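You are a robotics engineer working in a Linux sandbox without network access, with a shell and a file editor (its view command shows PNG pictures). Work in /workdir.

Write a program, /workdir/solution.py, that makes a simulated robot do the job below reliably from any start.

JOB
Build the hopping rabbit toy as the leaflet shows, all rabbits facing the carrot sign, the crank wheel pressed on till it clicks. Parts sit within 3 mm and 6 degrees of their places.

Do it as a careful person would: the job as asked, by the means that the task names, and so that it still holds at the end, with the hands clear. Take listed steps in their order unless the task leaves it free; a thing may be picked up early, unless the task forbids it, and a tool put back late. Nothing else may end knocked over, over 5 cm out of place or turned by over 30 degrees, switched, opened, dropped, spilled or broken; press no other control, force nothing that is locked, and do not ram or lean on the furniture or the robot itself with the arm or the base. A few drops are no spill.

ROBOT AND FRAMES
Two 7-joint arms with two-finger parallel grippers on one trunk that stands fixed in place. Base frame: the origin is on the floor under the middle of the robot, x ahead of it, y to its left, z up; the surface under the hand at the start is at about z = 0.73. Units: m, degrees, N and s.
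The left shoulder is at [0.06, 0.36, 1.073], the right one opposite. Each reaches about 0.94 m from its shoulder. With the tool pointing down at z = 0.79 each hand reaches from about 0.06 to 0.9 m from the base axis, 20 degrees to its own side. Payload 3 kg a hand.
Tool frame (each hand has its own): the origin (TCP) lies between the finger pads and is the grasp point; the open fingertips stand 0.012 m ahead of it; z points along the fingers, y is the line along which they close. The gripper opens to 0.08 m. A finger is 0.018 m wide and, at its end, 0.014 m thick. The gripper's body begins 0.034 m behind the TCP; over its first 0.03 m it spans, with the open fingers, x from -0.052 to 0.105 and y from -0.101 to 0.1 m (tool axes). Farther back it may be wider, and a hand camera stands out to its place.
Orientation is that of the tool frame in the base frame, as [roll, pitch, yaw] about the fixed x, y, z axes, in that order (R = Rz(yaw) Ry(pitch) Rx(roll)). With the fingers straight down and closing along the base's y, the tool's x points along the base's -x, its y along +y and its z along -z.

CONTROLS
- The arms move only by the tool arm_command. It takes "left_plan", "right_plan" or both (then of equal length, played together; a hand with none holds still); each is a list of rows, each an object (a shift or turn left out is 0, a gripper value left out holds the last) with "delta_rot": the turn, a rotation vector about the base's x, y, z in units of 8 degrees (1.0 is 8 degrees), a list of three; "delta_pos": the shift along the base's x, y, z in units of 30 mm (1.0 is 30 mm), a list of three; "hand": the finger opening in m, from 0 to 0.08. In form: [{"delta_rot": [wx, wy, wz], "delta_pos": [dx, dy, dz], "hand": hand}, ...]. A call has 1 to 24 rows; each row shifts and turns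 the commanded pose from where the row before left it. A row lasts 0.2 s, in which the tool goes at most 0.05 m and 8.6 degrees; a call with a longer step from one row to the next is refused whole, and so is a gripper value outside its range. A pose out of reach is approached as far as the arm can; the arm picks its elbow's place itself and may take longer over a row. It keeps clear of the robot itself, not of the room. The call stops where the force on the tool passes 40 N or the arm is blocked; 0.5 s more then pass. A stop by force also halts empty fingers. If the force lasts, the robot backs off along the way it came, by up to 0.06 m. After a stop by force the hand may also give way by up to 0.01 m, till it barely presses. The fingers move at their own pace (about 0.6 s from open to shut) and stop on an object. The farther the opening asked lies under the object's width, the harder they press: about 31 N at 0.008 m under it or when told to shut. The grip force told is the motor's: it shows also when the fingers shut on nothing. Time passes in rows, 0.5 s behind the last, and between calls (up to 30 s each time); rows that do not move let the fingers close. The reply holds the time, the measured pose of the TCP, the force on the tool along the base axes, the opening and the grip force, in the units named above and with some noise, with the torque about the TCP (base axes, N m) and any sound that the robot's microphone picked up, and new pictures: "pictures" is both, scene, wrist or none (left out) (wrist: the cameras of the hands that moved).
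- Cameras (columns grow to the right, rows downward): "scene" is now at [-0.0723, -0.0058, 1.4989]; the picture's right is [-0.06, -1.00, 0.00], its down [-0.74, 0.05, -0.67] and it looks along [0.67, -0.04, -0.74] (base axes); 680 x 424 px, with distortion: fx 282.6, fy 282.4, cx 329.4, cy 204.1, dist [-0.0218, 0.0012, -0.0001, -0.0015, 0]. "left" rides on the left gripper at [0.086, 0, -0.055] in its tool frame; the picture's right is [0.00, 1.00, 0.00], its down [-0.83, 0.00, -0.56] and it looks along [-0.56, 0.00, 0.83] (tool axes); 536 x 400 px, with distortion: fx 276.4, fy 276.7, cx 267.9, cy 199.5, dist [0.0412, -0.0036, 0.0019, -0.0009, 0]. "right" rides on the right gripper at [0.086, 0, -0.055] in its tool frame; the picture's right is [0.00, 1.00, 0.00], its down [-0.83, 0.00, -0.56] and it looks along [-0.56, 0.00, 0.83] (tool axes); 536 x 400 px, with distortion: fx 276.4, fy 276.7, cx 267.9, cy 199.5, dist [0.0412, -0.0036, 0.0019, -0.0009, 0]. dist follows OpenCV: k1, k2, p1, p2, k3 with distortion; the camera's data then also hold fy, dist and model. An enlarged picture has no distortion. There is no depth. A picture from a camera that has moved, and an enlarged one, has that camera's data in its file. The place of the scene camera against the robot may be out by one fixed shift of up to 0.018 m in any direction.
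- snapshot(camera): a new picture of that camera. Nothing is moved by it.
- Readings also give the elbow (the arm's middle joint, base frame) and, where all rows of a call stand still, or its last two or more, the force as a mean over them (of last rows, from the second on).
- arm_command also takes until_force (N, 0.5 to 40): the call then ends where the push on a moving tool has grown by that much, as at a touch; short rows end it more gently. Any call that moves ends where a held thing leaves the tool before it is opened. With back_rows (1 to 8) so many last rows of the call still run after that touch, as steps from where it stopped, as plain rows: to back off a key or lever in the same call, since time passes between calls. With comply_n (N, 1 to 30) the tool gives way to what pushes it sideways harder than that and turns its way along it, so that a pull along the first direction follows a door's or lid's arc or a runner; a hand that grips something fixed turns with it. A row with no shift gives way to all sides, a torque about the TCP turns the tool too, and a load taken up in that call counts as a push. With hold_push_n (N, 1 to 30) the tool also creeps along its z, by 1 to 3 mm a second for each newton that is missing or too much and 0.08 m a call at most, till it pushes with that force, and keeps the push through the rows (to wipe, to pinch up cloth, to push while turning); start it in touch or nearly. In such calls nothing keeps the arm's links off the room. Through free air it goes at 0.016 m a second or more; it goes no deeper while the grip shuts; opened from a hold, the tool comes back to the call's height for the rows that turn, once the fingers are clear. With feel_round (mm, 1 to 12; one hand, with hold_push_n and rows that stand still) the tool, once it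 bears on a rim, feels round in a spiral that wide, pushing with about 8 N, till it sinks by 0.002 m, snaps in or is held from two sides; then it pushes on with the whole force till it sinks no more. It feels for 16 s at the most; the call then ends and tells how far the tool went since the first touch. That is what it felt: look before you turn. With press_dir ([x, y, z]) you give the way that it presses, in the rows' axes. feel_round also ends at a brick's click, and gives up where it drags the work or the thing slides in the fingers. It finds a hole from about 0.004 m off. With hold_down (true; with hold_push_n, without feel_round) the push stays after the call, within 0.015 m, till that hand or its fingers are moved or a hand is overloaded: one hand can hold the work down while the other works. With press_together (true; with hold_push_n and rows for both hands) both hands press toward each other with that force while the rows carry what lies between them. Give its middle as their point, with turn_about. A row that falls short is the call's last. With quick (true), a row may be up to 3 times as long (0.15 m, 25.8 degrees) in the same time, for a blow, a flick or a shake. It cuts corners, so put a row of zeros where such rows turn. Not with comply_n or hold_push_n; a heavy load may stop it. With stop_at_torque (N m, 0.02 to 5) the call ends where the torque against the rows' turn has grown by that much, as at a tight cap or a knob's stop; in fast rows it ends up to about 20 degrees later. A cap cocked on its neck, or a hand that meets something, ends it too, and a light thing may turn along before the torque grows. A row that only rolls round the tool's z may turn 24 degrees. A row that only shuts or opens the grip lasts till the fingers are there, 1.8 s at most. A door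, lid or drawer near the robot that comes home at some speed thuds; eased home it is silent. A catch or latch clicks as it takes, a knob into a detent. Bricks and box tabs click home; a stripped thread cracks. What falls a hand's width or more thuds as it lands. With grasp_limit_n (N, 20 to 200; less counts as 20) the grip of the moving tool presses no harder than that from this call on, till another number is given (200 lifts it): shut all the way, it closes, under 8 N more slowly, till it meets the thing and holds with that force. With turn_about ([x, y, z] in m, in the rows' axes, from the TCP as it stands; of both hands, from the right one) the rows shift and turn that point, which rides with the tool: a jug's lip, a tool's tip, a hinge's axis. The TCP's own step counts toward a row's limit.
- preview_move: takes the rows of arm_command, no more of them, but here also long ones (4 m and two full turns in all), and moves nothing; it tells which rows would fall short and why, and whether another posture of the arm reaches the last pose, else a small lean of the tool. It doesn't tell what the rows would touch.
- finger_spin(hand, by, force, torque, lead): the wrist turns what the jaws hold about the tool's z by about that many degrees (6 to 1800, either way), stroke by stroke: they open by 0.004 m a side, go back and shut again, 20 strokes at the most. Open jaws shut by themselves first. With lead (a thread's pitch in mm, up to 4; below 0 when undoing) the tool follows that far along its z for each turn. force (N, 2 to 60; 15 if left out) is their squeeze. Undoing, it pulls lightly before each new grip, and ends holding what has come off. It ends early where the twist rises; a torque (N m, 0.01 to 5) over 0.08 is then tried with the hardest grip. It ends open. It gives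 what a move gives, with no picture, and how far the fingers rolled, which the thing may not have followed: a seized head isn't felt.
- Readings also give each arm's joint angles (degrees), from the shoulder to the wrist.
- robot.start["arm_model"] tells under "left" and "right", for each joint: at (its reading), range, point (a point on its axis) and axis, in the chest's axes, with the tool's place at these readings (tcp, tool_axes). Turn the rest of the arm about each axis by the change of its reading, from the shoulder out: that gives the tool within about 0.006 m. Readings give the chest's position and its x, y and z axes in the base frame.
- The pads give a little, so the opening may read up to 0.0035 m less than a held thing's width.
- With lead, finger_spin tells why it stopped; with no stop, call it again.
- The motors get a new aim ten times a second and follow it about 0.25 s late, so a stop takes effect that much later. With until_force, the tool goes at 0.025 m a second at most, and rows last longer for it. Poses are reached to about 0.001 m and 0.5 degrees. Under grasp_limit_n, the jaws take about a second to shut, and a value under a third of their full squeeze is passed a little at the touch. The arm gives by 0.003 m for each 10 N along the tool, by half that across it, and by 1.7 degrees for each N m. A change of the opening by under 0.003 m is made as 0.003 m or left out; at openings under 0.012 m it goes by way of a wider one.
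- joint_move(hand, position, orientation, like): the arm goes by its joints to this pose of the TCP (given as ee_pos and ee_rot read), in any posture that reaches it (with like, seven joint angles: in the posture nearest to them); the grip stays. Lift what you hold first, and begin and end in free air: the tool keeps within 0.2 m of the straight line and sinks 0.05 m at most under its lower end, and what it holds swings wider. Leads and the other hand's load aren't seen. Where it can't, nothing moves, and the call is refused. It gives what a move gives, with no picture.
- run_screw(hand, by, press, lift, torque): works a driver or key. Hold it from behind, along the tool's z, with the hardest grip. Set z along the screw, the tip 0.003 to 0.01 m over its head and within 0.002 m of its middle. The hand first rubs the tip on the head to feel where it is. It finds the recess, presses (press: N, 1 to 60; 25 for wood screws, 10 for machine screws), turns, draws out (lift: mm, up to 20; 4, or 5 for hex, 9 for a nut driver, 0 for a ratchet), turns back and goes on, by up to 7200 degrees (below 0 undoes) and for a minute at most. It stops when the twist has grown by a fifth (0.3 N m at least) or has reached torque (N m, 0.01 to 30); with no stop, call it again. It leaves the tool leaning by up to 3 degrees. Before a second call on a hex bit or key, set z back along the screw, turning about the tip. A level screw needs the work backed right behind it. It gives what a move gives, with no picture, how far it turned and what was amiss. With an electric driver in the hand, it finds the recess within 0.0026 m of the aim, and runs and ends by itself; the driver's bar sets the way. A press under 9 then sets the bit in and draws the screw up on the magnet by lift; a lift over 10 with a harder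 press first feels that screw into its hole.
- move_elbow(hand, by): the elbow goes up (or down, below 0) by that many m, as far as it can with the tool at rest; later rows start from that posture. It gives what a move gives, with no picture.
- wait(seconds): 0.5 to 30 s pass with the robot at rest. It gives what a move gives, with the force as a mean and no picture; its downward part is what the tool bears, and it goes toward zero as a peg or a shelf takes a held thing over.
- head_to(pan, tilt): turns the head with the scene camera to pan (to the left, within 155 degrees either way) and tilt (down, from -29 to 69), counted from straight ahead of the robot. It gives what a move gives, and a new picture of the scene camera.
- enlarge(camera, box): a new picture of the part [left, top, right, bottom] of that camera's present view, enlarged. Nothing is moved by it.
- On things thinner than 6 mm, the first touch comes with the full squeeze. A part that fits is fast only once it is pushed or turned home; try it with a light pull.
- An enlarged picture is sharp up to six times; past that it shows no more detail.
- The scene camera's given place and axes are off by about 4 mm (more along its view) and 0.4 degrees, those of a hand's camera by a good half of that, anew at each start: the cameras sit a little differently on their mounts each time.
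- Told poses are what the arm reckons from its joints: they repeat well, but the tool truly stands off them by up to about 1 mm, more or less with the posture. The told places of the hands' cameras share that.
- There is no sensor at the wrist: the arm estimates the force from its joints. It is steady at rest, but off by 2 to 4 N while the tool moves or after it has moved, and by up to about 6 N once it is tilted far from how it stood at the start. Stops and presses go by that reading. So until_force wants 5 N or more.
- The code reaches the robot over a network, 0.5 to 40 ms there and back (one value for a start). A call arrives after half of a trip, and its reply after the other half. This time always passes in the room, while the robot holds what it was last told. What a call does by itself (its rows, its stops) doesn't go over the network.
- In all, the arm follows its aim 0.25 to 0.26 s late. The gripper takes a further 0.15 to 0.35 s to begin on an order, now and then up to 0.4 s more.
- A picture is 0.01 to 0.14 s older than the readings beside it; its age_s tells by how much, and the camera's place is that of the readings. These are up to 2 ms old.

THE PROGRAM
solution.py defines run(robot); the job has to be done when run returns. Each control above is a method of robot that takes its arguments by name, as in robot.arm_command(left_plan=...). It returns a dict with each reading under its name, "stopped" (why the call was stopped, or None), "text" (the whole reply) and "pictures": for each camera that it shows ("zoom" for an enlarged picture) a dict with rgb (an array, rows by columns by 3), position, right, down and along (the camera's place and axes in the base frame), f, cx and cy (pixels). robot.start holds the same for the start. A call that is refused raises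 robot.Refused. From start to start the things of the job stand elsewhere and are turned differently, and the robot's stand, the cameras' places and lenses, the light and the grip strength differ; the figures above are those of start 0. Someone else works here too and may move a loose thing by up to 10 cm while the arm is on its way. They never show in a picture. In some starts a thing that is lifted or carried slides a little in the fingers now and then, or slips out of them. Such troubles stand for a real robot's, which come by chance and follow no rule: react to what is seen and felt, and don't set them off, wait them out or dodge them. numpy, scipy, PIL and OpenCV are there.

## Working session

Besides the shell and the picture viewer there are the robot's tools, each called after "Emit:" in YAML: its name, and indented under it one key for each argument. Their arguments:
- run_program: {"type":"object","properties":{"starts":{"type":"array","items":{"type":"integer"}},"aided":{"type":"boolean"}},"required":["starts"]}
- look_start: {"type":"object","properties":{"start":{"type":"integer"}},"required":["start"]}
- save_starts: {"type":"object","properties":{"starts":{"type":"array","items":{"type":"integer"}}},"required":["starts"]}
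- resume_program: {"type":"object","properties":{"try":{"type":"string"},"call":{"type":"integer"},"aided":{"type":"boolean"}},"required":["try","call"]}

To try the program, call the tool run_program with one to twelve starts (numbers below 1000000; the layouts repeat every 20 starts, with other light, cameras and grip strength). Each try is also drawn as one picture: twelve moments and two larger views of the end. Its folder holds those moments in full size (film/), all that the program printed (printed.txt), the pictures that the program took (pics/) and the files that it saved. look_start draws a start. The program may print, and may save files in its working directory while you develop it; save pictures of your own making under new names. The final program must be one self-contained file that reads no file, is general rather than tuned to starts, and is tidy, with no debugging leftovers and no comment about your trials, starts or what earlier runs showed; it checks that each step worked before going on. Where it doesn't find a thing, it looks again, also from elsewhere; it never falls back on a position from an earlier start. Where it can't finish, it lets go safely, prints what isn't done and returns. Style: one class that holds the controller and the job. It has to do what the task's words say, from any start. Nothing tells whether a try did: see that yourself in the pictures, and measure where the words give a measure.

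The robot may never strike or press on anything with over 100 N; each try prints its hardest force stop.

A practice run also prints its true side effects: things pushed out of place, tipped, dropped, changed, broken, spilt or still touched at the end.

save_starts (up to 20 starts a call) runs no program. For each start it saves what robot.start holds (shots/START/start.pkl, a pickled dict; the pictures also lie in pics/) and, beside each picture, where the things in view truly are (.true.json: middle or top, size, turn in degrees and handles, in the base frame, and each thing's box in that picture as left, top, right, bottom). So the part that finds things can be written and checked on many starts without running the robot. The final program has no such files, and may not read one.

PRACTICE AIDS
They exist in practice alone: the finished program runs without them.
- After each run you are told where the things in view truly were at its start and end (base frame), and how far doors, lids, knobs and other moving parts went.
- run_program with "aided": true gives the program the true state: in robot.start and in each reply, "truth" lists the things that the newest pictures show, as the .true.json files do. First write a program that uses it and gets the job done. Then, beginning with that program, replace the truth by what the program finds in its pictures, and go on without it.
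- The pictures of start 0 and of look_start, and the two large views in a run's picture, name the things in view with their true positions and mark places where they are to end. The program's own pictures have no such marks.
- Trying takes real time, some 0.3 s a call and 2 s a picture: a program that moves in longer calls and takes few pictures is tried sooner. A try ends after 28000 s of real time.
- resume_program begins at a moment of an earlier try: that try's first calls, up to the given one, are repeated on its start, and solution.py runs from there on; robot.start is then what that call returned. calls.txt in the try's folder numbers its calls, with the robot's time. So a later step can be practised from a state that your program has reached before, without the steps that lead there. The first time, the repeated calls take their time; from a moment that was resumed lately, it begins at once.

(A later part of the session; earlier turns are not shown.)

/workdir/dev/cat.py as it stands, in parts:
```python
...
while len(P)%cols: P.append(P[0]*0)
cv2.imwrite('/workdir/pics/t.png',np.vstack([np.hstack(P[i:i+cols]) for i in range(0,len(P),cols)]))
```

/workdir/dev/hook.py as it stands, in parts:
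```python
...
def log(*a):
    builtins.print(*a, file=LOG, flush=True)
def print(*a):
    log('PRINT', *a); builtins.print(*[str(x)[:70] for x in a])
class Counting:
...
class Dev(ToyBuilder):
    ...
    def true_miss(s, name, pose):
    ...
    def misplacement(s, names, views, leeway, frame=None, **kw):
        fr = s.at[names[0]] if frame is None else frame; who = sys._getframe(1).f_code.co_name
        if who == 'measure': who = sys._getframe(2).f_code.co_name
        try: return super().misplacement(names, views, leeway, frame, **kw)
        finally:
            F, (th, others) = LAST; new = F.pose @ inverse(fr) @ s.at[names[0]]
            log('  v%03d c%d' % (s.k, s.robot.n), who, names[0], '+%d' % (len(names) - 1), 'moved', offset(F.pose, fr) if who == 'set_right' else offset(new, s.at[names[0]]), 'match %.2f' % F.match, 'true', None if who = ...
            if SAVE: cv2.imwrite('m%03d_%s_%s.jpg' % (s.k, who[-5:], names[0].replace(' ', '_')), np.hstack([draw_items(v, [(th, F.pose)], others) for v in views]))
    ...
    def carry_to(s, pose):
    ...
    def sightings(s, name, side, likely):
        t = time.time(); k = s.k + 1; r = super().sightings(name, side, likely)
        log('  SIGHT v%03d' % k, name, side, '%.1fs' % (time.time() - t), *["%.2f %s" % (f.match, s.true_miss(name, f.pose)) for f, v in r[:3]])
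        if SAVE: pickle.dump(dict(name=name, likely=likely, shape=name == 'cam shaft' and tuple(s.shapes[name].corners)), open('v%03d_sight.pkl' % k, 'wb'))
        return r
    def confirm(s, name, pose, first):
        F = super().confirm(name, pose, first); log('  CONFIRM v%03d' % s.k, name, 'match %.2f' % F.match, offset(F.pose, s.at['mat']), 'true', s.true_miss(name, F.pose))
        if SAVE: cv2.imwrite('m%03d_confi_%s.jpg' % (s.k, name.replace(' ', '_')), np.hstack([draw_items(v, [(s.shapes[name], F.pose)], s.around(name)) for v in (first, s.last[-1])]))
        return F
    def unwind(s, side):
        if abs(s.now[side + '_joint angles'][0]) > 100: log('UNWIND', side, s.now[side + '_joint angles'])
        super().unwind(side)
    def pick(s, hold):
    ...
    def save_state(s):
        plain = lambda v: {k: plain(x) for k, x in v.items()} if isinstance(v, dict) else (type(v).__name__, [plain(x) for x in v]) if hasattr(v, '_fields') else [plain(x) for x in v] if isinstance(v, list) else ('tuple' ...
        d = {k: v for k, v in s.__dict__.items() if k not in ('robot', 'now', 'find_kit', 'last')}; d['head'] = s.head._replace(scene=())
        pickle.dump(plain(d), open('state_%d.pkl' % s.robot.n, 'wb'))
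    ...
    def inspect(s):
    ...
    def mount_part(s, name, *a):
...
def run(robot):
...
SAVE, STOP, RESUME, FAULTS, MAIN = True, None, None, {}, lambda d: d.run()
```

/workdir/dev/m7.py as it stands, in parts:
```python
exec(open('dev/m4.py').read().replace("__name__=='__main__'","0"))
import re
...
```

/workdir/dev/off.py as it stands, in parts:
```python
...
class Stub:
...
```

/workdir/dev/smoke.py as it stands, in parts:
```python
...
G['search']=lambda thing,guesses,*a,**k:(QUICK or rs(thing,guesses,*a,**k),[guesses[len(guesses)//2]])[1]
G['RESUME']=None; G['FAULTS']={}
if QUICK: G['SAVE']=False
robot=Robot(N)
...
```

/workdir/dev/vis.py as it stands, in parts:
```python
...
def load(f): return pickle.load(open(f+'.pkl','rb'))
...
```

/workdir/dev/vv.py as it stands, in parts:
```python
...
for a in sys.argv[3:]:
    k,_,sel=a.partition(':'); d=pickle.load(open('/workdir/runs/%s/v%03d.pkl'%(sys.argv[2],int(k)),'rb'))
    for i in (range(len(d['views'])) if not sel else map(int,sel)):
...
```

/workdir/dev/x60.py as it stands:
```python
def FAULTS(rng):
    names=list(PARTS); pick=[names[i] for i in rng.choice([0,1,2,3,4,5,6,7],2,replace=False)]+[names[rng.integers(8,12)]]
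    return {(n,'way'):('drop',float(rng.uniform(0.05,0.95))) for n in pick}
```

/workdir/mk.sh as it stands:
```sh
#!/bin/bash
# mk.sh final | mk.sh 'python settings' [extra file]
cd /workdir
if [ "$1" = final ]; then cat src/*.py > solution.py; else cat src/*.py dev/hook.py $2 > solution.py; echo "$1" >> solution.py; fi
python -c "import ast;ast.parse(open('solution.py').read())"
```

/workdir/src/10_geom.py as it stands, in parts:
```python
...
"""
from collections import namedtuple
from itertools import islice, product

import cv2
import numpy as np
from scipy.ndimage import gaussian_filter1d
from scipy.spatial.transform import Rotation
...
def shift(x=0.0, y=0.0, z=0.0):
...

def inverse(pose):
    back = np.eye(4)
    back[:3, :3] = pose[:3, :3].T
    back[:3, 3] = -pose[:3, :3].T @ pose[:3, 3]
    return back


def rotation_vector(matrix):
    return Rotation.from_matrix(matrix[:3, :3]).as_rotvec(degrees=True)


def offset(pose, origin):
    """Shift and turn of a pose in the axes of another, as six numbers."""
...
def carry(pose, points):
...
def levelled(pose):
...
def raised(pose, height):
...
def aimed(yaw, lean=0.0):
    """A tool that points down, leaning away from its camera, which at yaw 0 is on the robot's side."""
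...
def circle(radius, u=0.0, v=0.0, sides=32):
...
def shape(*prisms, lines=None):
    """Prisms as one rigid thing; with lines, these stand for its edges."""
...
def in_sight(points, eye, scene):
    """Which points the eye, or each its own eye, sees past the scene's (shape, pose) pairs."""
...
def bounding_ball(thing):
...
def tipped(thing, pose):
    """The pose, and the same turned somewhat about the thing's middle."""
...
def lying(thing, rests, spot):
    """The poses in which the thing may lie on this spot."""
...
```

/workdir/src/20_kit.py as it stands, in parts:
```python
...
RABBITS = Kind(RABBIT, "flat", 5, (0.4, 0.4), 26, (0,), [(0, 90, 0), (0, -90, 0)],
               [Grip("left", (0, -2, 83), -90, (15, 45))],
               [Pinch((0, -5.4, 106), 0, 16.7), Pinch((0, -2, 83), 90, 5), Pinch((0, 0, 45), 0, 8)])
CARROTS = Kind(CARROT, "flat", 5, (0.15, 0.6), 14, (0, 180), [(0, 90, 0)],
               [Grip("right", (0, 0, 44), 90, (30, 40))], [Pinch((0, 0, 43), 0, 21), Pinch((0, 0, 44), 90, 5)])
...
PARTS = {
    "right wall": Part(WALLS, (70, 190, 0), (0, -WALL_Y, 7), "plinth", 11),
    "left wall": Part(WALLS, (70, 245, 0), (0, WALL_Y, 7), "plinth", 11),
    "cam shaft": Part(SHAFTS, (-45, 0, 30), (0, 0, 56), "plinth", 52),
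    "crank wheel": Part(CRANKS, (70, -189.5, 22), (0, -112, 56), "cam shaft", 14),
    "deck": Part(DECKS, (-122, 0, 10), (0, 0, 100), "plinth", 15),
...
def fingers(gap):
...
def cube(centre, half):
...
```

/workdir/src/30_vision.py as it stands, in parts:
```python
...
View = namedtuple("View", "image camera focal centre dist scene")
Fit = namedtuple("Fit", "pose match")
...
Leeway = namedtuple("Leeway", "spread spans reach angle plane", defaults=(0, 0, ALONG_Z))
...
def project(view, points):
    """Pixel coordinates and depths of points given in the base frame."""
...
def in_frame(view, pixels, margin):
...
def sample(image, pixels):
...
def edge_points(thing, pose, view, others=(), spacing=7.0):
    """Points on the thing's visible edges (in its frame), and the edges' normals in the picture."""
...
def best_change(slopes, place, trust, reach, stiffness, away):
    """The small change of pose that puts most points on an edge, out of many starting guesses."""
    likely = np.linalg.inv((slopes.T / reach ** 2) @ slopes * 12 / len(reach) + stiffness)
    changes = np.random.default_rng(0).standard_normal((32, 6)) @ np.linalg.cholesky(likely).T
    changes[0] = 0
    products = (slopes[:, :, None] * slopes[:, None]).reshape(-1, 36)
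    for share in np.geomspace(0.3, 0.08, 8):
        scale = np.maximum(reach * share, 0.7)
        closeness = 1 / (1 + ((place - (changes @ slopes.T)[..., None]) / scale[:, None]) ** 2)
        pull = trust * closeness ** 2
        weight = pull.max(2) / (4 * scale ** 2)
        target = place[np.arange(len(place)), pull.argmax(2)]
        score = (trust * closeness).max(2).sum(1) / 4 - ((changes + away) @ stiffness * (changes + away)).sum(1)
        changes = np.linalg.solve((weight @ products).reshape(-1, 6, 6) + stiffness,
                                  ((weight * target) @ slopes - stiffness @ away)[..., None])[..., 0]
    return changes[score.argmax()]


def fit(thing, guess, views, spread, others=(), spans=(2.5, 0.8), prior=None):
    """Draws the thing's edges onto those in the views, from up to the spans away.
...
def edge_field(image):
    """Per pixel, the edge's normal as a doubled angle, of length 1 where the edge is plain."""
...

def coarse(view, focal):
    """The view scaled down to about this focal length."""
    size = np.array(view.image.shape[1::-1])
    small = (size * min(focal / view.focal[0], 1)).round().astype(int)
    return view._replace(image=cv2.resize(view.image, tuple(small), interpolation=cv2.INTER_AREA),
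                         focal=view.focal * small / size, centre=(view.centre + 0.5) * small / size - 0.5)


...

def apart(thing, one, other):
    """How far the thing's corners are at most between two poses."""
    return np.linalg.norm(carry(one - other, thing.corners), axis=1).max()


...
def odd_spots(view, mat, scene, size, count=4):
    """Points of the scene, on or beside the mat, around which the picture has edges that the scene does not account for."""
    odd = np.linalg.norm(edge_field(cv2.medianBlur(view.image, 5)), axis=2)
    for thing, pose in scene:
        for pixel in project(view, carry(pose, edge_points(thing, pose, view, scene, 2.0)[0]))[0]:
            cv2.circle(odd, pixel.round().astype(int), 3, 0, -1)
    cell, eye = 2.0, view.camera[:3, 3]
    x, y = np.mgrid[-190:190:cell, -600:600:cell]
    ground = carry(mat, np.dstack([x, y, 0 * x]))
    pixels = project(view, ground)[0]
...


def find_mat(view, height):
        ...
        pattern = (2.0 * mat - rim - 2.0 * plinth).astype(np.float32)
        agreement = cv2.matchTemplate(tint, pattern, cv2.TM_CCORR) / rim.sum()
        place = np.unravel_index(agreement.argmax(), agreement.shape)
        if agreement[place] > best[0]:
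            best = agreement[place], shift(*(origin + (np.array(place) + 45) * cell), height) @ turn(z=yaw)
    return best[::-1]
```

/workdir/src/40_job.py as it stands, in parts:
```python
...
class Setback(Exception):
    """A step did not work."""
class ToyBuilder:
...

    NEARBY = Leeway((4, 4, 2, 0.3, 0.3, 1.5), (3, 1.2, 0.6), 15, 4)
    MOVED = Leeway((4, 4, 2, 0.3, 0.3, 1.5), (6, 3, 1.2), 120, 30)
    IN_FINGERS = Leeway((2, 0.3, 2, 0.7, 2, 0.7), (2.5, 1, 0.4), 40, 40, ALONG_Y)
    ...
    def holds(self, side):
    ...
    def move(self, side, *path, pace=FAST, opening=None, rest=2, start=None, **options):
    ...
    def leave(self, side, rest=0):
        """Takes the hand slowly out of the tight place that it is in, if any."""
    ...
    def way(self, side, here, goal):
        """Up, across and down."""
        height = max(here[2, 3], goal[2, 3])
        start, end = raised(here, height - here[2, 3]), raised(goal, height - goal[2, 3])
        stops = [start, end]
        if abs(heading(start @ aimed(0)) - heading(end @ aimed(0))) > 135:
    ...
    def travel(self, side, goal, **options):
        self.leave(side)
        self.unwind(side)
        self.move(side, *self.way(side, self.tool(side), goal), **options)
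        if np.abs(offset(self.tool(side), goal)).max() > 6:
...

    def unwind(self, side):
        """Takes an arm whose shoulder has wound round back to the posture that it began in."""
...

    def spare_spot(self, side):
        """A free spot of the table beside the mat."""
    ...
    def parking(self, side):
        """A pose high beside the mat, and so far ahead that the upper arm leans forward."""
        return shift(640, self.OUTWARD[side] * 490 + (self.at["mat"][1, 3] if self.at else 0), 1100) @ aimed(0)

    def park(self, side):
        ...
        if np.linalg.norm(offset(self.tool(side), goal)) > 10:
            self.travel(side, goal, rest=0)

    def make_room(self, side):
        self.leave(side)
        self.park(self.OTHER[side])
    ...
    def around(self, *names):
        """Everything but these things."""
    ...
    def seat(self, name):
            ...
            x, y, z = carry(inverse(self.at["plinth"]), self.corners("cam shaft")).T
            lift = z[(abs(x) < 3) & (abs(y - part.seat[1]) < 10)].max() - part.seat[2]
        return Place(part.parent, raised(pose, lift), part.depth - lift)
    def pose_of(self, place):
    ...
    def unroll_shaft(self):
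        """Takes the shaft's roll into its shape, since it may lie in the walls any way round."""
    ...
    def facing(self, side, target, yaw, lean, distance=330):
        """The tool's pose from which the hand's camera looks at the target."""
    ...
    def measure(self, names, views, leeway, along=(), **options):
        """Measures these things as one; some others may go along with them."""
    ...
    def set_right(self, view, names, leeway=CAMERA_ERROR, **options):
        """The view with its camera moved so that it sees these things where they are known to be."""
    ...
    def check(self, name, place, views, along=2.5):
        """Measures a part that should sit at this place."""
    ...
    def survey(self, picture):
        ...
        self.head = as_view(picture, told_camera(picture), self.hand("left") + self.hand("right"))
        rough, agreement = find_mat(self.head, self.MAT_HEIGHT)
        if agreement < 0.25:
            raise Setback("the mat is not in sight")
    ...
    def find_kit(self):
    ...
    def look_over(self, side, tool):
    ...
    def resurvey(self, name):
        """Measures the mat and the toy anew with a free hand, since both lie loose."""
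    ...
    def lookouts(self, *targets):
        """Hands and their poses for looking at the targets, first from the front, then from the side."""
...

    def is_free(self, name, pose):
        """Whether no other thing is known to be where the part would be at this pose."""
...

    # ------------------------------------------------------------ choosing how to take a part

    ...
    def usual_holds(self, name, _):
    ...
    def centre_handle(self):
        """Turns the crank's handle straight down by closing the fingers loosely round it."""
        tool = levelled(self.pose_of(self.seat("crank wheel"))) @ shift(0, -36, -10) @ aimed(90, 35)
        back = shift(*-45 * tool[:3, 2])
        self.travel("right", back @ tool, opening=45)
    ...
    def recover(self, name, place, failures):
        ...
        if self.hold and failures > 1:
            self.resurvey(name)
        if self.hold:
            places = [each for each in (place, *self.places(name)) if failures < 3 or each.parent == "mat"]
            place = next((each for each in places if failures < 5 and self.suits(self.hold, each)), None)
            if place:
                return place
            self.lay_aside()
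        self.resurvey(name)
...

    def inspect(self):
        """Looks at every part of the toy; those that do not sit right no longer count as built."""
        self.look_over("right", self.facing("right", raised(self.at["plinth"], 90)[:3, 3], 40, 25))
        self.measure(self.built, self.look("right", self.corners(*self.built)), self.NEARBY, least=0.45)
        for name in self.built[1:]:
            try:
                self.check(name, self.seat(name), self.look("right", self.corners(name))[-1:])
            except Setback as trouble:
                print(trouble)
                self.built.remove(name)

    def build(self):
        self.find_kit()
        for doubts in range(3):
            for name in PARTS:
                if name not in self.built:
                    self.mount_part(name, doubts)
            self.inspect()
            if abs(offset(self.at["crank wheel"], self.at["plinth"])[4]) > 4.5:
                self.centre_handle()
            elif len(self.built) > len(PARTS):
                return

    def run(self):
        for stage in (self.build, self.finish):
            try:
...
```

```bash
cd /workdir
python - <<'E'
import re
p='src/10_geom.py'; s=open(p).read()
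old=s[s.index('def inverse(pose):'):s.index('def rotation_vector')]
s=s.replace(old,'')
s=s.replace('from scipy.ndimage','from numpy.linalg import inv as inverse\nfrom scipy.ndimage').replace('from collections import namedtuple\n','from collections import namedtuple\nfrom contextlib import suppress\n')
open(p,'w').write(s)

p='src/30_vision.py'; s=open(p).read()
s=s.replace('np.linalg.inv(','inverse(')
old=s[s.index('def coarse(view, focal):'):s.index('def apart(thing')]
new='''def odd_edges(view, known):
    """The edge field without fine lines and without the edges of the known (shape, pose) pairs."""
    field = edge_field(cv2.medianBlur(view.image, 5))
    for thing, pose in known:
        for pixel in project(view, carry(pose, edge_points(thing, pose, view, known, 2.0)[0]))[0]:
            cv2.circle(field, pixel.round().astype(int), 2, (0, 0), -1)
    return field


def coarse(view, point, grain):
    """The view scaled down till a pixel covers about the grain at this point."""
    size = np.array(view.image.shape[1::-1])
    small = (size * min(np.linalg.norm(point - view.camera[:3, 3]) / grain / view.focal[0], 1)).round().astype(int)
    return view._replace(image=cv2.resize(view.image, tuple(small), interpolation=cv2.INTER_AREA),
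                         focal=view.focal * small / size, centre=(view.centre + 0.5) * small / size - 0.5)


def agreement(field, pixels, normals):
    """How well the field's edges run across the normals, summed for each row of pixels."""
    across, down = normals.T
    seen = sample(cv2.copyMakeBorder(field, 1, 1, 1, 1, cv2.BORDER_CONSTANT, value=0), pixels + 1)
    return seen[..., 0] @ (across ** 2 - down ** 2) + seen[..., 1] @ (2 * across * down)


def search(thing, guesses, view, reach, others=(), count=3, grain=1.0, plane=np.eye(4), known=()):
    """The poses whose edges best meet the picture's, from the guesses shifted along the plane's x and y.

    The grain is the size of the smallest detail to go by. The edges of known things do not count.
    """
    centre = carry(guesses[0], thing.corners.mean(0))
    view = coarse(view, centre, grain)
    field = odd_edges(view, known) if known else edge_field(view.image)
    pitch = 2.0 * np.linalg.norm(centre - view.camera[:3, 3]) / view.focal[0]
    line = np.arange(-(reach // pitch), reach // pitch + 1) * pitch
    shifts = np.stack(np.meshgrid(line, line), -1).reshape(-1, 2) @ plane[:3, :2].T
    found = []
    for guess in guesses:
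        points, normals = edge_points(thing, guess, view, others, spacing=2.0)
        if len(points) < 12:
            continue
        some = np.unique(np.linspace(0, len(points) - 1, 100).astype(int))
        pixels = project(view, carry(guess, points[some]) + shifts[:, None])[0]
        score = agreement(field, pixels, normals[some]) / (len(some) + 10)
        grid = score.reshape(len(line), -1).astype(np.float32)
        peaks = np.flatnonzero(grid == cv2.dilate(grid, np.ones((5, 5))))
        found += [(score[i], shift(*shifts[i]) @ guess) for i in peaks[np.argsort(-score[peaks])[:count]]]
    best = []
    for _, pose in sorted(found, key=lambda entry: -entry[0]):
        if len(best) < count and all(apart(thing, pose, other) > 2 * pitch for other in best):
            best.append(pose)
    return best


def evidence(thing, poses, view, known):
    """For each pose, the share of the thing's edges that the picture shows and that no known thing accounts for."""
    view = coarse(view, carry(poses[0], thing.corners.mean(0)), 0.8)
    field, shares = odd_edges(view, known), []
    for pose in poses:
        points, normals = edge_points(thing, pose, view, known, 2.0)
        whole = len(edge_points(thing, pose, view._replace(scene=()), (), 2.0)[0])
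        shown = agreement(field, project(view, carry(pose, points))[0][None], normals)[0] if len(points) else 0.0
        shares.append(shown / (whole + 10))
    return shares


'''
s=s.replace(old,new)
old=s[s.index("    odd = np.linalg.norm(edge_field(cv2.medianBlur"):s.index("    cell, eye = 2.0")]
s=s.replace(old,"    odd = np.linalg.norm(odd_edges(view, scene), axis=2)\n")
s=s.replace('''        agreement = cv2.matchTemplate(tint, pattern, cv2.TM_CCORR) / rim.sum()
        place = np.unravel_index(agreement.argmax(), agreement.shape)
        if agreement[place] > best[0]:
            best = agreement[place],''','''        score = cv2.matchTemplate(tint, pattern, cv2.TM_CCORR) / rim.sum()
        place = np.unravel_index(score.argmax(), score.shape)
        if score[place] > best[0]:
            best = score[place],''')
open(p,'w').write(s)

p='src/40_job.py'; s=open(p).read()
s=s.replace("rough, agreement = find_mat","rough, score = find_mat").replace("if agreement < 0.25","if score < 0.25")
s=s.replace('''        height = max(here[2, 3], goal[2, 3])
        start, end = raised(here, height - here[2, 3]), raised(goal, height - goal[2, 3])
''','''        height = min(max(here[2, 3], goal[2, 3]), self.MAT_HEIGHT + 230)
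        start, end = (raised(pose, max(height - pose[2, 3], 0)) for pose in (here, goal))
''')
s=s.replace("        self.unwind(side)\n","        self.unwind(side, 95)\n")
old=s[s.index('    def unwind(self, side):'):s.index('    def spare_spot')]
s=s.replace(old,'''    def unwind(self, side, limit):
        """Takes an arm whose upper link has twisted past the limit back to the posture that it began in."""
        angles = side + "_joint angles"
        if abs(self.now[angles][2]) > limit:
            self.move(side, *self.way(side, self.tool(side), self.parking(side)))
            self.now = self.robot.move_elbow(hand=side, by=0.1)
            with suppress(self.robot.Refused):
                self.now = self.robot.joint_move(hand=side, position=self.now[side + "_ee_pos"],
                                                 orientation=self.now[side + "_ee_rot"], like=self.robot.start[angles])
            self.goal[side] = self.tool(side)

''')
s=s.replace('''        """A pose high beside the mat, and so far ahead that the upper arm leans forward."""
        return shift(640,''','''        """A pose high beside the mat, so far ahead that the upper arm stands about upright."""
        return shift(620,''')
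s=s.replace('''            self.travel(side, goal, rest=0)

''','''            self.travel(side, goal, rest=0)
            self.unwind(side, 95 if self.holds(side) else 40)

''')
s=s.replace("MOVED = Leeway((4, 4, 2, 0.3, 0.3, 1.5)","MOVED = Leeway((4, 4, 0.3, 0.1, 0.1, 1.5)")
old=s[s.index('    def is_free(self, name, pose):'):s.index('    # ------------------------------------------------------------ choosing how')]
s=s.replace(old,'''    def overview(self, side, name, *close_ups):
        """The hand's pictures, with the camera set right by the things other than this part."""
        views = self.look(side, *close_ups)
        camera = self.set_right(views[0], [other for other in self.at if other != name], least=0).camera
        return [view._replace(camera=camera) for view in views]

    def sightings(self, name, side, likely):
        """Where the hand's camera may be seeing the part, the best first: near the likely poses, or lying anywhere."""
        thing, others, view = self.shapes[name], self.around(name), self.overview(side, name)[0]
        middle, radius = bounding_ball(thing)
        spots = odd_spots(view, self.at["mat"], others, radius)
        found = []
        for guesses in [tipped(thing, pose) for pose in likely] + [lying(thing, PARTS[name].kind.rests, spot) for spot in spots]:
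            centre = carry(guesses[0], middle)
            if in_frame(view, project(view, centre)[0], 0):
                close_up = self.look(side, cube(centre, 0.8 * radius + 15))[-1]._replace(camera=view.camera)
                poses = search(thing, guesses, close_up, radius / 2 + 15, count=5, grain=np.clip(radius / 35, 0.8, 1.5), known=others)
                poses += [fit(thing, pose, [close_up], self.ANYHOW.spread, others, self.ANYHOW.spans).pose for pose in poses]
                if poses:
                    share, pose = max(zip(evidence(thing, poses, close_up, others), poses), key=lambda entry: entry[0])
                    found.append((share, pose, close_up))
        return sorted((entry for entry in found if entry[0] > 0.2), key=lambda entry: -entry[0])

    def confirm(self, name, pose, first):
        """Fits the part to a first view and to one from elsewhere; tells how well the worse of them bears it out."""
        thing, others = self.shapes[name], self.around(name)
        corners = carry(pose, thing.corners)

        def worth(lookout):
            eye = (lookout[1] @ self.mount[lookout[0]])[:3, 3]
            return in_sight(corners, eye, others).mean() * min(np.linalg.norm(eye - first.camera[:3, 3]), 200)

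        side, tool = max(self.lookouts(corners.mean(0)), key=worth, default=(None, None))
        if side is None:
            return Fit(pose, 0.0)
        self.look_over(side, tool)
        second = self.overview(side, name, np.vstack([corners + 15, corners - 15]))[-1]
        views = [coarse(view, corners.mean(0), 0.5) for view in (first, second)]
        pose = fit(thing, pose, views, self.ANYHOW.spread, others, self.ANYHOW.spans).pose
        return Fit(pose, min(evidence(thing, [pose], view, others)[0] for view in views))

    def locate(self, name):
        """Seeks a part that may have fallen or been moved."""
        likely = [self.at[name], self.pose_of(self.seat(name)), self.at["mat"] @ shift(*self.homes[name])]
        targets = [(likely[0] + likely[2])[:3, 3] / 2, *[self.spare_spot(side)[:3, 3] for side in self.OTHER]]
        for side, tool in self.lookouts(*[np.r_[target[:2], self.MAT_HEIGHT] for target in targets]):
            self.look_over(side, tool)
            for _, pose, view in self.sightings(name, side, likely)[:2]:
                found = self.confirm(name, pose, view)
                if found.match > 0.25:
                    self.at[name] = found.pose
                    if name == "cam shaft":
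                        self.unroll_shaft()
                    return
        raise Setback(f"the {name} was not found")

''')
old=s[s.index('        tool = levelled(self.pose_of(self.seat("crank wheel"))) @ shift(0, -36, -10)'):s.index('        back = shift(*-45 * tool[:3, 2])')]
s=s.replace(old,'''        handle = levelled(self.pose_of(self.seat("crank wheel"))) @ shift(0, -31, -14)
        tool = handle @ aimed(-90, -15) @ shift(z=-7)
        if "deck" in self.built:
            tool = handle @ aimed(90, 35) @ shift(z=-7)
''')
s=s.replace('''        self.resurvey(name)
        self.locate(name)
        return None
''','''        self.resurvey(name)
        if name == "crank wheel" and self.clicked:
            self.at[name] = self.pose_of(self.seat(name))
        else:
            self.locate(name)
        return None
''')
old=s[s.index('    def inspect(self):'):s.index('    def run(self):')]
s=s.replace(old,'''    def inspect(self):
        """Looks the toy over. Figures that do not sit right no longer count as built; a turned crank is turned back."""
        self.look_over("right", self.facing("right", raised(self.at["plinth"], 90)[:3, 3], 40, 25))
        self.measure(self.built, self.look("right", self.corners(*self.built)), self.NEARBY, least=0.45)
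        for name in [name for name in PARTS if PARTS[name].kind in (RABBITS, CARROTS)]:
            try:
                self.check(name, self.seat(name), self.look("right", self.corners(name))[-1:])
            except Setback as trouble:
                print(trouble)
                self.built.remove(name)
        self.check("crank wheel", self.seat("crank wheel"), self.look("right", self.corners("crank wheel"))[-1:])
        if abs(offset(self.at["crank wheel"], self.at["plinth"])[4]) > 5:
            self.centre_handle()

    def build(self):
        self.find_kit()
        for doubts in range(3):
            for name in PARTS:
                if name not in self.built:
                    self.mount_part(name, doubts)
            self.inspect()
            if len(self.built) > len(PARTS):
                return

'''.replace("if PARTS[name].kind in (RABBITS, CARROTS)]",'if name.endswith(("rabbit", "sign"))]'))
open(p,'w').write(s)
p='dev/hook.py'; s=open(p).read()
s=s.replace('''*["%.2f %s" % (f.match, s.true_miss(name, f.pose)) for f, v in r[:3]]''','''*["%.2f %s" % (f, s.true_miss(name, p)) for f, p, v in r[:3]]''')
s=s.replace('''    def unwind(s, side):
        if abs(s.now[side + '_joint angles'][0]) > 100: log('UNWIND', side, s.now[side + '_joint angles'])
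        super().unwind(side)''','''    def unwind(s, side, limit):
        q = s.now[side + '_joint angles']; super().unwind(side, limit)
        if abs(q[2]) > limit: log('UNWIND', side, limit, np.round(q), np.round(s.now[side + '_joint angles']))''')
s=s.replace("for v in (first, s.last[-1])]","for v in (first, s.over[-1])]").replace("    def confirm(s","    def overview(s, *a):\n        s.over = super().overview(*a); return s.over\n    def confirm(s").replace("'find_kit', 'last')","'find_kit', 'last', 'over')")
s=s.replace("def print(*a):\n    log('PRINT', *a); builtins.print(*[str(x)[:70] for x in a])","SAID = []\ndef print(*a):\n    log('PRINT', *a)\n    if str(a) not in SAID: SAID.append(str(a)); builtins.print(*[str(x)[:50] for x in a])")
open(p,'w').write(s)
E
cat > dev/loc.py <<'E'
# offline sightings on a dumped station: loc.py RUN K
exec(open('/workdir/dev/off.py').read()); import cv2,os
def run_sight(run,k,show=True):
    f='/workdir/runs/%s/v%03d'%(run,k); D=pickle.load(open(f+'.pkl','rb')); S=pickle.load(open(f+'_sight.pkl','rb'))
    d=ToyBuilder(Stub(0)); d.at=dict(D['at']); d.built=D['built']; name=S['name']
    sc=[(fingers(D['gap']),D['tool'])]; pool=[]
    for j in range(k,k+9):
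        g='/workdir/runs/%s/v%03d.pkl'%(run,j)
        if not os.path.exists(g): break
        E=pickle.load(open(g,'rb'))
        if np.abs(E['tool']-D['tool']).max()>0.5: break
        pool+=[View(im.astype('f4'),c,fo,ce,di,sc) for im,c,fo,ce,di in E['views'][(j>k):]]
    def look(side,*pts):
        if not pts: return pool[:1]
        c=pts[0].mean(0); ok=[(np.linalg.norm(project(v,c)[0]-np.array(v.image.shape[1::-1])/2),i) for i,v in enumerate(pool) if i]
        return [pool[0],pool[min(ok)[1]]] if ok and min(ok)[0]<130 else pool[:1]
    d.look=look; t=time.time(); r=d.sightings(name,D['side'],S['likely']); 
    tr=[np.array(x['centre'])*1000 for x in D['truth'] if name.split()[-1] in x['name'].split()]
    def miss(p):
        c=carry(p,d.shapes[name].corners); m=(c.min(0)+c.max(0))/2; return min((m-x for x in tr),key=np.linalg.norm).round() if tr else None
    print(run,k,name,'%.1fs'%(time.time()-t),*['%.2f %s'%(s,miss(p)) for s,p,v in r[:4]])
    return d,name,pool,r
def panes(d,name,pool,r):
    def dr(v,p):
        im=np.clip(v.image[...,::-1],0,255).astype('u1').copy()
        for q in project(v,carry(p,edge_points(d.shapes[name],p,v,d.around(name),4)[0]))[0]: cv2.circle(im,q.round().astype(int),1,(255,0,255),-1)
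        return im[::-1,::-1]
    v=pool[0]; odd=np.linalg.norm(odd_edges(v,d.around(name)),axis=2); im=(v.image[...,::-1]*0.7); im[...,2]+=odd*200; im=np.clip(im,0,255).astype('u1')
    for i,s in enumerate(odd_spots(v,d.at['mat'],d.around(name),bounding_ball(d.shapes[name])[1])): cv2.circle(im,project(v,s)[0].round().astype(int),10-2*i,(255,255,0),1)
    return [im[::-1,::-1]]+[dr(v,p) for s,p,v in r[:2]]+[im*0]*(2-len(r[:2]))
if __name__=='__main__':
    rows=[np.hstack(panes(*run_sight(a.split(':')[0],int(a.split(':')[1])))) for a in sys.argv[1:]]
    cv2.imwrite('/workdir/pics/t.png',np.vstack(rows))
E
python dev/loc.py 036_start12:123 036_start12:133; ./mk.sh "" dev/x60.py && python dev/smoke.py 12 q | tail -3
```

```text
036_start12 123 carrot sign 6.4s 0.41 [-22. -19.  27.] 0.38 [-22. -19.  27.] 0.34 [-39. 298.  11.] 0.25 [ 9.  8. -9.]
The toy is built.
built 13 calls 413 clock 387.70000000000005Traceback (most recent call last):
  File "/workdir/dev/loc.py", line 32, in <module>
    rows=[np.hstack(panes(*run_sight(a.split(':')[0],int(a.split(':')[1])))) for a in sys.argv[1:]]
          ~~~~~~~~~^^^^^^^^^^^^^^^^^^^^^^^^^^^^^^^^^^^^^^^^^^^^^^^^^^^^^^^^^
    return _nx.concatenate(arrs, 1, dtype=dtype, casting=casting)
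           ~~~~~~~~~~~~~~~^^^^^^^^^^^^^^^^^^^^^^^^^^^^^^^^^^^^^^^
ValueError: all the input array dimensions except for the concatenation axis must match exactly, but along dimension 0, the array at index 0 has size 400 and the array at index 1 has size 396
```

View /workdir/pics/t.png

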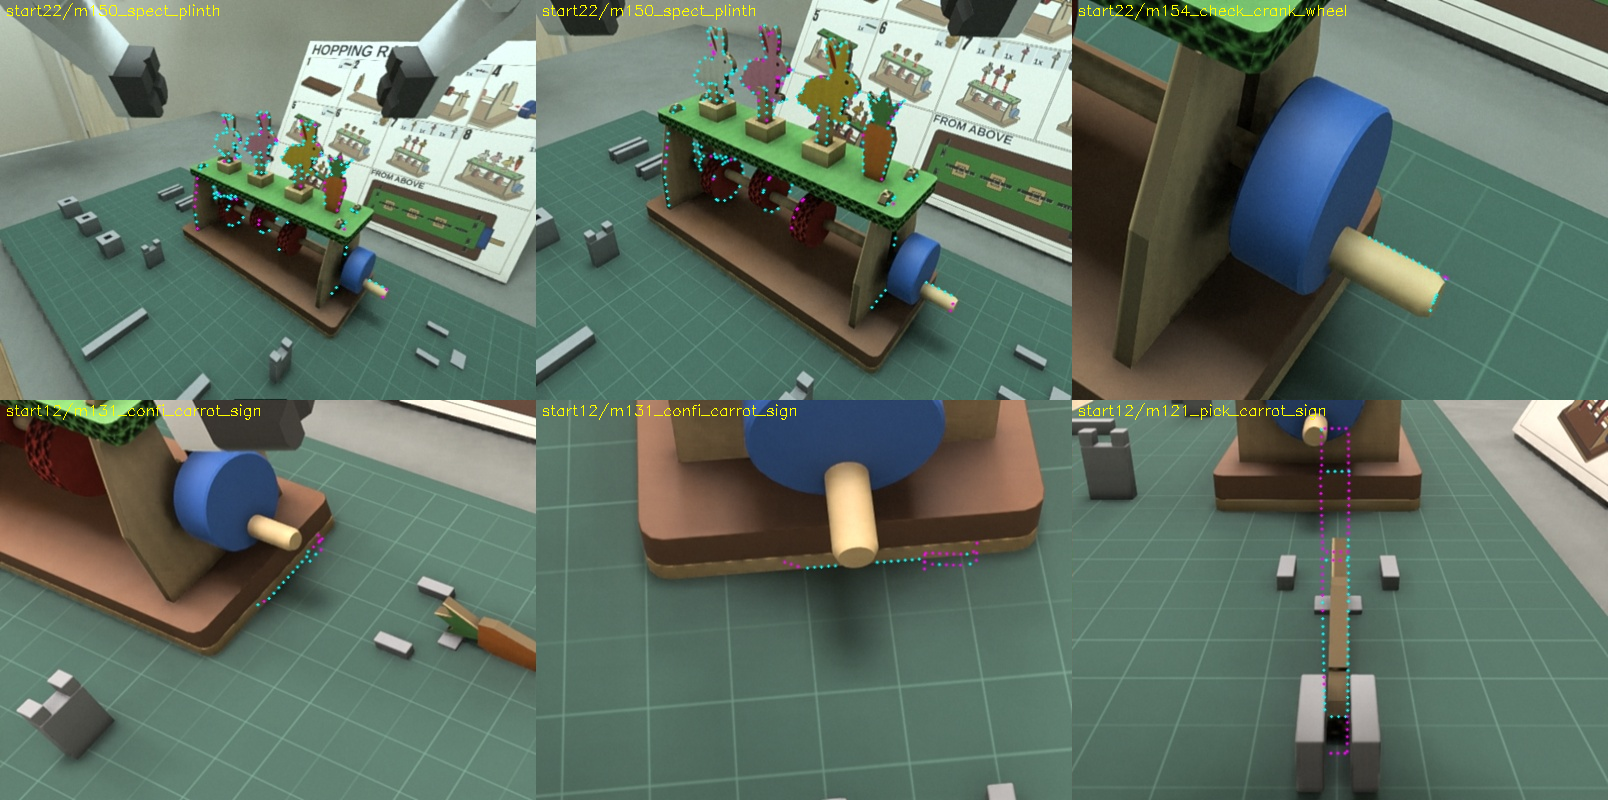

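```bash
cd /workdir && sed -i 's/        return im\[::-1,::-1\]$/        return cv2.resize(im[::-1,::-1],(536,400))/' dev/loc.py && cat > dev/x62.py <<'E'
# drop survey: each part is dropped once on its way; only locate is tried, then the part counts as known
def MAIN(d):
    global FAULTS
    rng=np.random.default_rng(int(d.robot.start['pictures']['scene']['rgb'].sum())); d.find_kit()
    names=list(PARTS); order=[names[i] for i in (rng.integers(8,11),rng.integers(5,8),11,3,rng.integers(0,2),2,4)]
    for name in order:
        try:
            if 'rabbit' in name or 'guide' in name or 'carrot' in name or 'crank' in name: goal=d.at['plinth']@shift(*PARTS[name].seat)@shift(z=60)
            else: goal=raised(d.pose_of(d.seat(name)),60)
            hold=next(d.usual_holds(name,None))[1]; FAULTS={(name,'way'):('drop',float(rng.uniform(0.05,0.95)))}
            log('== DROP',name); d.pick(hold); d.carry_to(goal)
        except Setback as e: log('SETBACK',e)
        try:
            for s in d.OTHER: d.leave(s)
            d.resurvey(name); d.locate(name); builtins.print(name,'found',d.true_miss(name,d.at[name]))
        except Setback as e:
            builtins.print(name,str(e)[:40]); d.hold=None; d.at[name]=shift(0,0,-500)
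E
./mk.sh "" dev/x62.py; nproc
```

```text
2
```

Emit:
run_program:
  starts: [0,2,4,5]
  aided: true

```text
start 0: the program ran to its end; ended at 21 s after 22 calls; force stops 0; side effects: none; picture: runs/039_start0/film.png
truly, at the start (base frame, m): end wall middle [0.685, 0.14, 0.804], turned -90.0 degrees; end wall middle [0.685, 0.195, 0.804], turned -90.0 degrees; cam shaft middle [0.57, -0.057, 0.779], turned -146.0 degrees; grass deck middle [0.493, -0.05, 0.765], turned -90.0 degrees; guide block middle [0.545, -0.235, 0.763], turned -90.0 degrees; white hopping rabbit middle [0.545, 0.12, 0.807], turned -90.0 degrees; guide block middle [0.545, -0.29, 0.763], turned -90.0 degrees; pink hopping rabbit middle [0.545, 0.192, 0.807], turned -90.0 degrees; guide block middle [0.545, -0.345, 0.763], turned -90.0 degrees; yellow hopping rabbit middle [0.545, 0.264, 0.807], turned -90.0 degrees; carrot sign middle [0.685, -0.34, 0.787], turned -90.0 degrees; crank wheel middle [0.685, -0.259, 0.772], turned 163.0 degrees; toy plinth middle [0.675, -0.05, 0.759], turned -90.0 degrees; cam toy board middle [0.615, -0.05, 0.757], turned -90.0 degrees; cam toy leaflet middle [0.932, -0.078, 0.863], turned -78.0 degrees
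truly, at the end (base frame, m): end wall middle [0.685, 0.14, 0.804], turned -90.0 degrees; end wall middle [0.685, 0.195, 0.804], turned -90.0 degrees; cam shaft middle [0.57, -0.057, 0.779], turned -146.0 degrees; grass deck middle [0.493, -0.05, 0.765], turned -90.0 degrees; guide block middle [0.545, -0.235, 0.763], turned -90.0 degrees; white hopping rabbit middle [0.545, 0.12, 0.807], turned -90.0 degrees; guide block middle [0.545, -0.29, 0.763], turned -90.0 degrees; pink hopping rabbit middle [0.545, 0.192, 0.807], turned -90.0 degrees; guide block middle [0.545, -0.345, 0.763], turned -90.0 degrees; yellow hopping rabbit middle [0.545, 0.264, 0.807], turned -90.0 degrees; carrot sign middle [0.685, -0.34, 0.787], turned -90.0 degrees; crank wheel middle [0.685, -0.259, 0.772], turned 163.0 degrees; cam toy board middle [0.615, -0.05, 0.757], turned -90.0 degrees; toy plinth middle [0.675, -0.05, 0.759], turned -90.0 degrees; cam toy leaflet middle [0.932, -0.078, 0.863], turned -78.0 degrees
ENDED ValueError('zero-size array to reduction operation maximum which has no identity')
built 1 calls 22 clock 21.2

start 2: the program ran to its end; ended at 21 s after 22 calls; force stops 0; side effects: none; picture: runs/039_start2/film.png
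truly, at the start (base frame, m): end wall middle [0.635, 0.24, 0.804], turned -90.0 degrees; end wall middle [0.635, 0.295, 0.804], turned -90.0 degrees; cam shaft middle [0.52, 0.043, 0.779], turned -146.0 degrees; grass deck middle [0.443, 0.05, 0.765], turned -90.0 degrees; guide block middle [0.495, -0.135, 0.763], turned -90.0 degrees; white hopping rabbit middle [0.495, 0.22, 0.807], turned -90.0 degrees; guide block middle [0.495, -0.19, 0.763], turned -90.0 degrees; pink hopping rabbit middle [0.495, 0.292, 0.807], turned -90.0 degrees; guide block middle [0.495, -0.245, 0.763], turned -90.0 degrees; yellow hopping rabbit middle [0.495, 0.364, 0.807], turned -90.0 degrees; carrot sign middle [0.635, -0.24, 0.787], turned -90.0 degrees; crank wheel middle [0.635, -0.159, 0.772], turned 163.0 degrees; toy plinth middle [0.625, 0.05, 0.759], turned -90.0 degrees; cam toy board middle [0.565, 0.05, 0.757], turned -90.0 degrees
truly, at the end (base frame, m): end wall middle [0.635, 0.24, 0.804], turned -90.0 degrees; end wall middle [0.635, 0.295, 0.804], turned -90.0 degrees; cam shaft middle [0.52, 0.043, 0.779], turned -146.0 degrees; grass deck middle [0.443, 0.05, 0.765], turned -90.0 degrees; guide block middle [0.495, -0.135, 0.763], turned -90.0 degrees; white hopping rabbit middle [0.495, 0.22, 0.807], turned -90.0 degrees; guide block middle [0.495, -0.19, 0.763], turned -90.0 degrees; pink hopping rabbit middle [0.495, 0.292, 0.807], turned -90.0 degrees; guide block middle [0.495, -0.245, 0.763], turned -90.0 degrees; yellow hopping rabbit middle [0.495, 0.364, 0.807], turned -90.0 degrees; carrot sign middle [0.635, -0.24, 0.787], turned -90.0 degrees; crank wheel middle [0.635, -0.159, 0.772], turned 163.0 degrees; cam toy board middle [0.565, 0.05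, 0.757], turned -90.0 degrees; toy plinth middle [0.625, 0.05, 0.759], turned -90.0 degrees; cam toy leaflet middle [0.898, 0.012, 0.863], turned -91.0 degrees
ENDED ValueError('zero-size array to reduction operation maximum which has no identity')
built 1 calls 22 clock 21.4

start 4: the program ran to its end; ended at 22 s after 22 calls; force stops 0; side effects: none; picture: runs/039_start4/film.png
truly, at the start (base frame, m): end wall middle [0.685, 0.24, 0.804], turned -90.0 degrees; end wall middle [0.685, 0.295, 0.804], turned -90.0 degrees; cam shaft middle [0.57, 0.043, 0.779], turned -146.0 degrees; grass deck middle [0.493, 0.05, 0.765], turned -90.0 degrees; guide block middle [0.545, -0.135, 0.763], turned -90.0 degrees; white hopping rabbit middle [0.545, 0.22, 0.807], turned -90.0 degrees; guide block middle [0.545, -0.19, 0.763], turned -90.0 degrees; pink hopping rabbit middle [0.545, 0.292, 0.807], turned -90.0 degrees; guide block middle [0.545, -0.245, 0.763], turned -90.0 degrees; yellow hopping rabbit middle [0.545, 0.364, 0.807], turned -90.0 degrees; carrot sign middle [0.685, -0.24, 0.787], turned -90.0 degrees; crank wheel middle [0.685, -0.159, 0.772], turned 163.0 degrees; toy plinth middle [0.675, 0.05, 0.759], turned -90.0 degrees; cam toy board middle [0.615, 0.05, 0.757], turned -90.0 degrees; cam toy leaflet middle [0.94, 0.03, 0.863], turned -95.0 degrees
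truly, at the end (base frame, m): end wall middle [0.685, 0.24, 0.804], turned -90.0 degrees; end wall middle [0.685, 0.295, 0.804], turned -90.0 degrees; cam shaft middle [0.57, 0.043, 0.779], turned -146.0 degrees; grass deck middle [0.493, 0.05, 0.765], turned -90.0 degrees; guide block middle [0.545, -0.135, 0.763], turned -90.0 degrees; white hopping rabbit middle [0.545, 0.22, 0.807], turned -90.0 degrees; guide block middle [0.545, -0.19, 0.763], turned -90.0 degrees; pink hopping rabbit middle [0.545, 0.292, 0.807], turned -90.0 degrees; guide block middle [0.545, -0.245, 0.763], turned -90.0 degrees; yellow hopping rabbit middle [0.545, 0.364, 0.807], turned -90.0 degrees; carrot sign middle [0.685, -0.24, 0.787], turned -90.0 degrees; crank wheel middle [0.685, -0.159, 0.772], turned 163.0 degrees; cam toy board middle [0.615, 0.05, 0.757], turned -90.0 degrees; toy plinth middle [0.675, 0.05, 0.759], turned -90.0 degrees; cam toy leaflet middle [0.94, 0.03, 0.863], turned -95.0 degrees
ENDED ValueError('zero-size array to reduction operation maximum which has no identity')
built 1 calls 22 clock 21.5

start 5: the program ran to its end; ended at 19 s after 20 calls; force stops 0; side effects: hop yellow is still touched; picture: runs/039_start5/film.png
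truly, at the start (base frame, m): end wall middle [0.635, 0.14, 0.804], turned -90.0 degrees; end wall middle [0.635, 0.195, 0.804], turned -90.0 degrees; cam shaft middle [0.52, -0.057, 0.779], turned -146.0 degrees; grass deck middle [0.443, -0.05, 0.765], turned -90.0 degrees; guide block middle [0.495, -0.235, 0.763], turned -90.0 degrees; white hopping rabbit middle [0.495, 0.12, 0.807], turned -90.0 degrees; guide block middle [0.495, -0.29, 0.763], turned -90.0 degrees; pink hopping rabbit middle [0.495, 0.192, 0.807], turned -90.0 degrees; guide block middle [0.495, -0.345, 0.763], turned -90.0 degrees; yellow hopping rabbit middle [0.495, 0.264, 0.807], turned -90.0 degrees; carrot sign middle [0.635, -0.34, 0.787], turned -90.0 degrees; crank wheel middle [0.635, -0.259, 0.772], turned 163.0 degrees; cam toy leaflet middle [0.885, 0.056, 0.863], turned -95.0 degrees; toy plinth middle [0.625, -0.05, 0.759], turned -90.0 degrees; cam toy board middle [0.565, -0.05, 0.757], turned -90.0 degrees
truly, at the end (base frame, m): end wall middle [0.635, 0.14, 0.804], turned -90.0 degrees; end wall middle [0.635, 0.195, 0.804], turned -90.0 degrees; cam shaft middle [0.52, -0.057, 0.779], turned -148.0 degrees; grass deck middle [0.443, -0.05, 0.765], turned -90.0 degrees; guide block middle [0.495, -0.235, 0.763], turned -90.0 degrees; white hopping rabbit middle [0.495, 0.12, 0.807], turned -90.0 degrees; guide block middle [0.495, -0.29, 0.763], turned -90.0 degrees; pink hopping rabbit middle [0.495, 0.192, 0.807], turned -90.0 degrees; guide block middle [0.495, -0.345, 0.763], turned -90.0 degrees; yellow hopping rabbit middle [0.495, 0.264, 0.839], turned -90.0 degrees; carrot sign middle [0.635, -0.34, 0.787], turned -90.0 degrees; crank wheel middle [0.635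, -0.259, 0.772], turned 163.0 degrees; cam toy board middle [0.565, -0.05, 0.757], turned -90.0 degrees; toy plinth middle [0.625, -0.05, 0.759], turned -90.0 degrees; cam toy leaflet middle [0.885, 0.056, 0.863], turned -95.0 degrees
ENDED ValueError('zero-size array to reduction operation maximum which has no identity')
built 1 calls 20 clock 19.2
```

```bash
cd /workdir && sed -i 's/(abs(y - part.seat\[1\]) < 10)\].max() - part.seat\[2\]/(abs(y - part.seat[1]) < 10)].max(initial=part.seat[2]) - part.seat[2]/' src/40_job.py && ./mk.sh "" dev/x62.py && sed -i "s/^G\['RESUME'\]=None; G\['FAULTS'\]={}/G['RESUME']=None; G['FAULTS']={} if not callable(G.get('FAULTS')) else G['FAULTS']/" dev/smoke.py && timeout 500 python dev/smoke.py 0 q | tail -9
```

```text
pink rabbit the pink rabbit was not found
middle guide the middle guide was not found
carrot sign the carrot sign was not found
crank wheel the crank wheel was not found
right wall the right wall was not found
cam shaft the cam shaft was not found
deck the deck was not found
built 1 calls 937 clock 498.4999999999995
```

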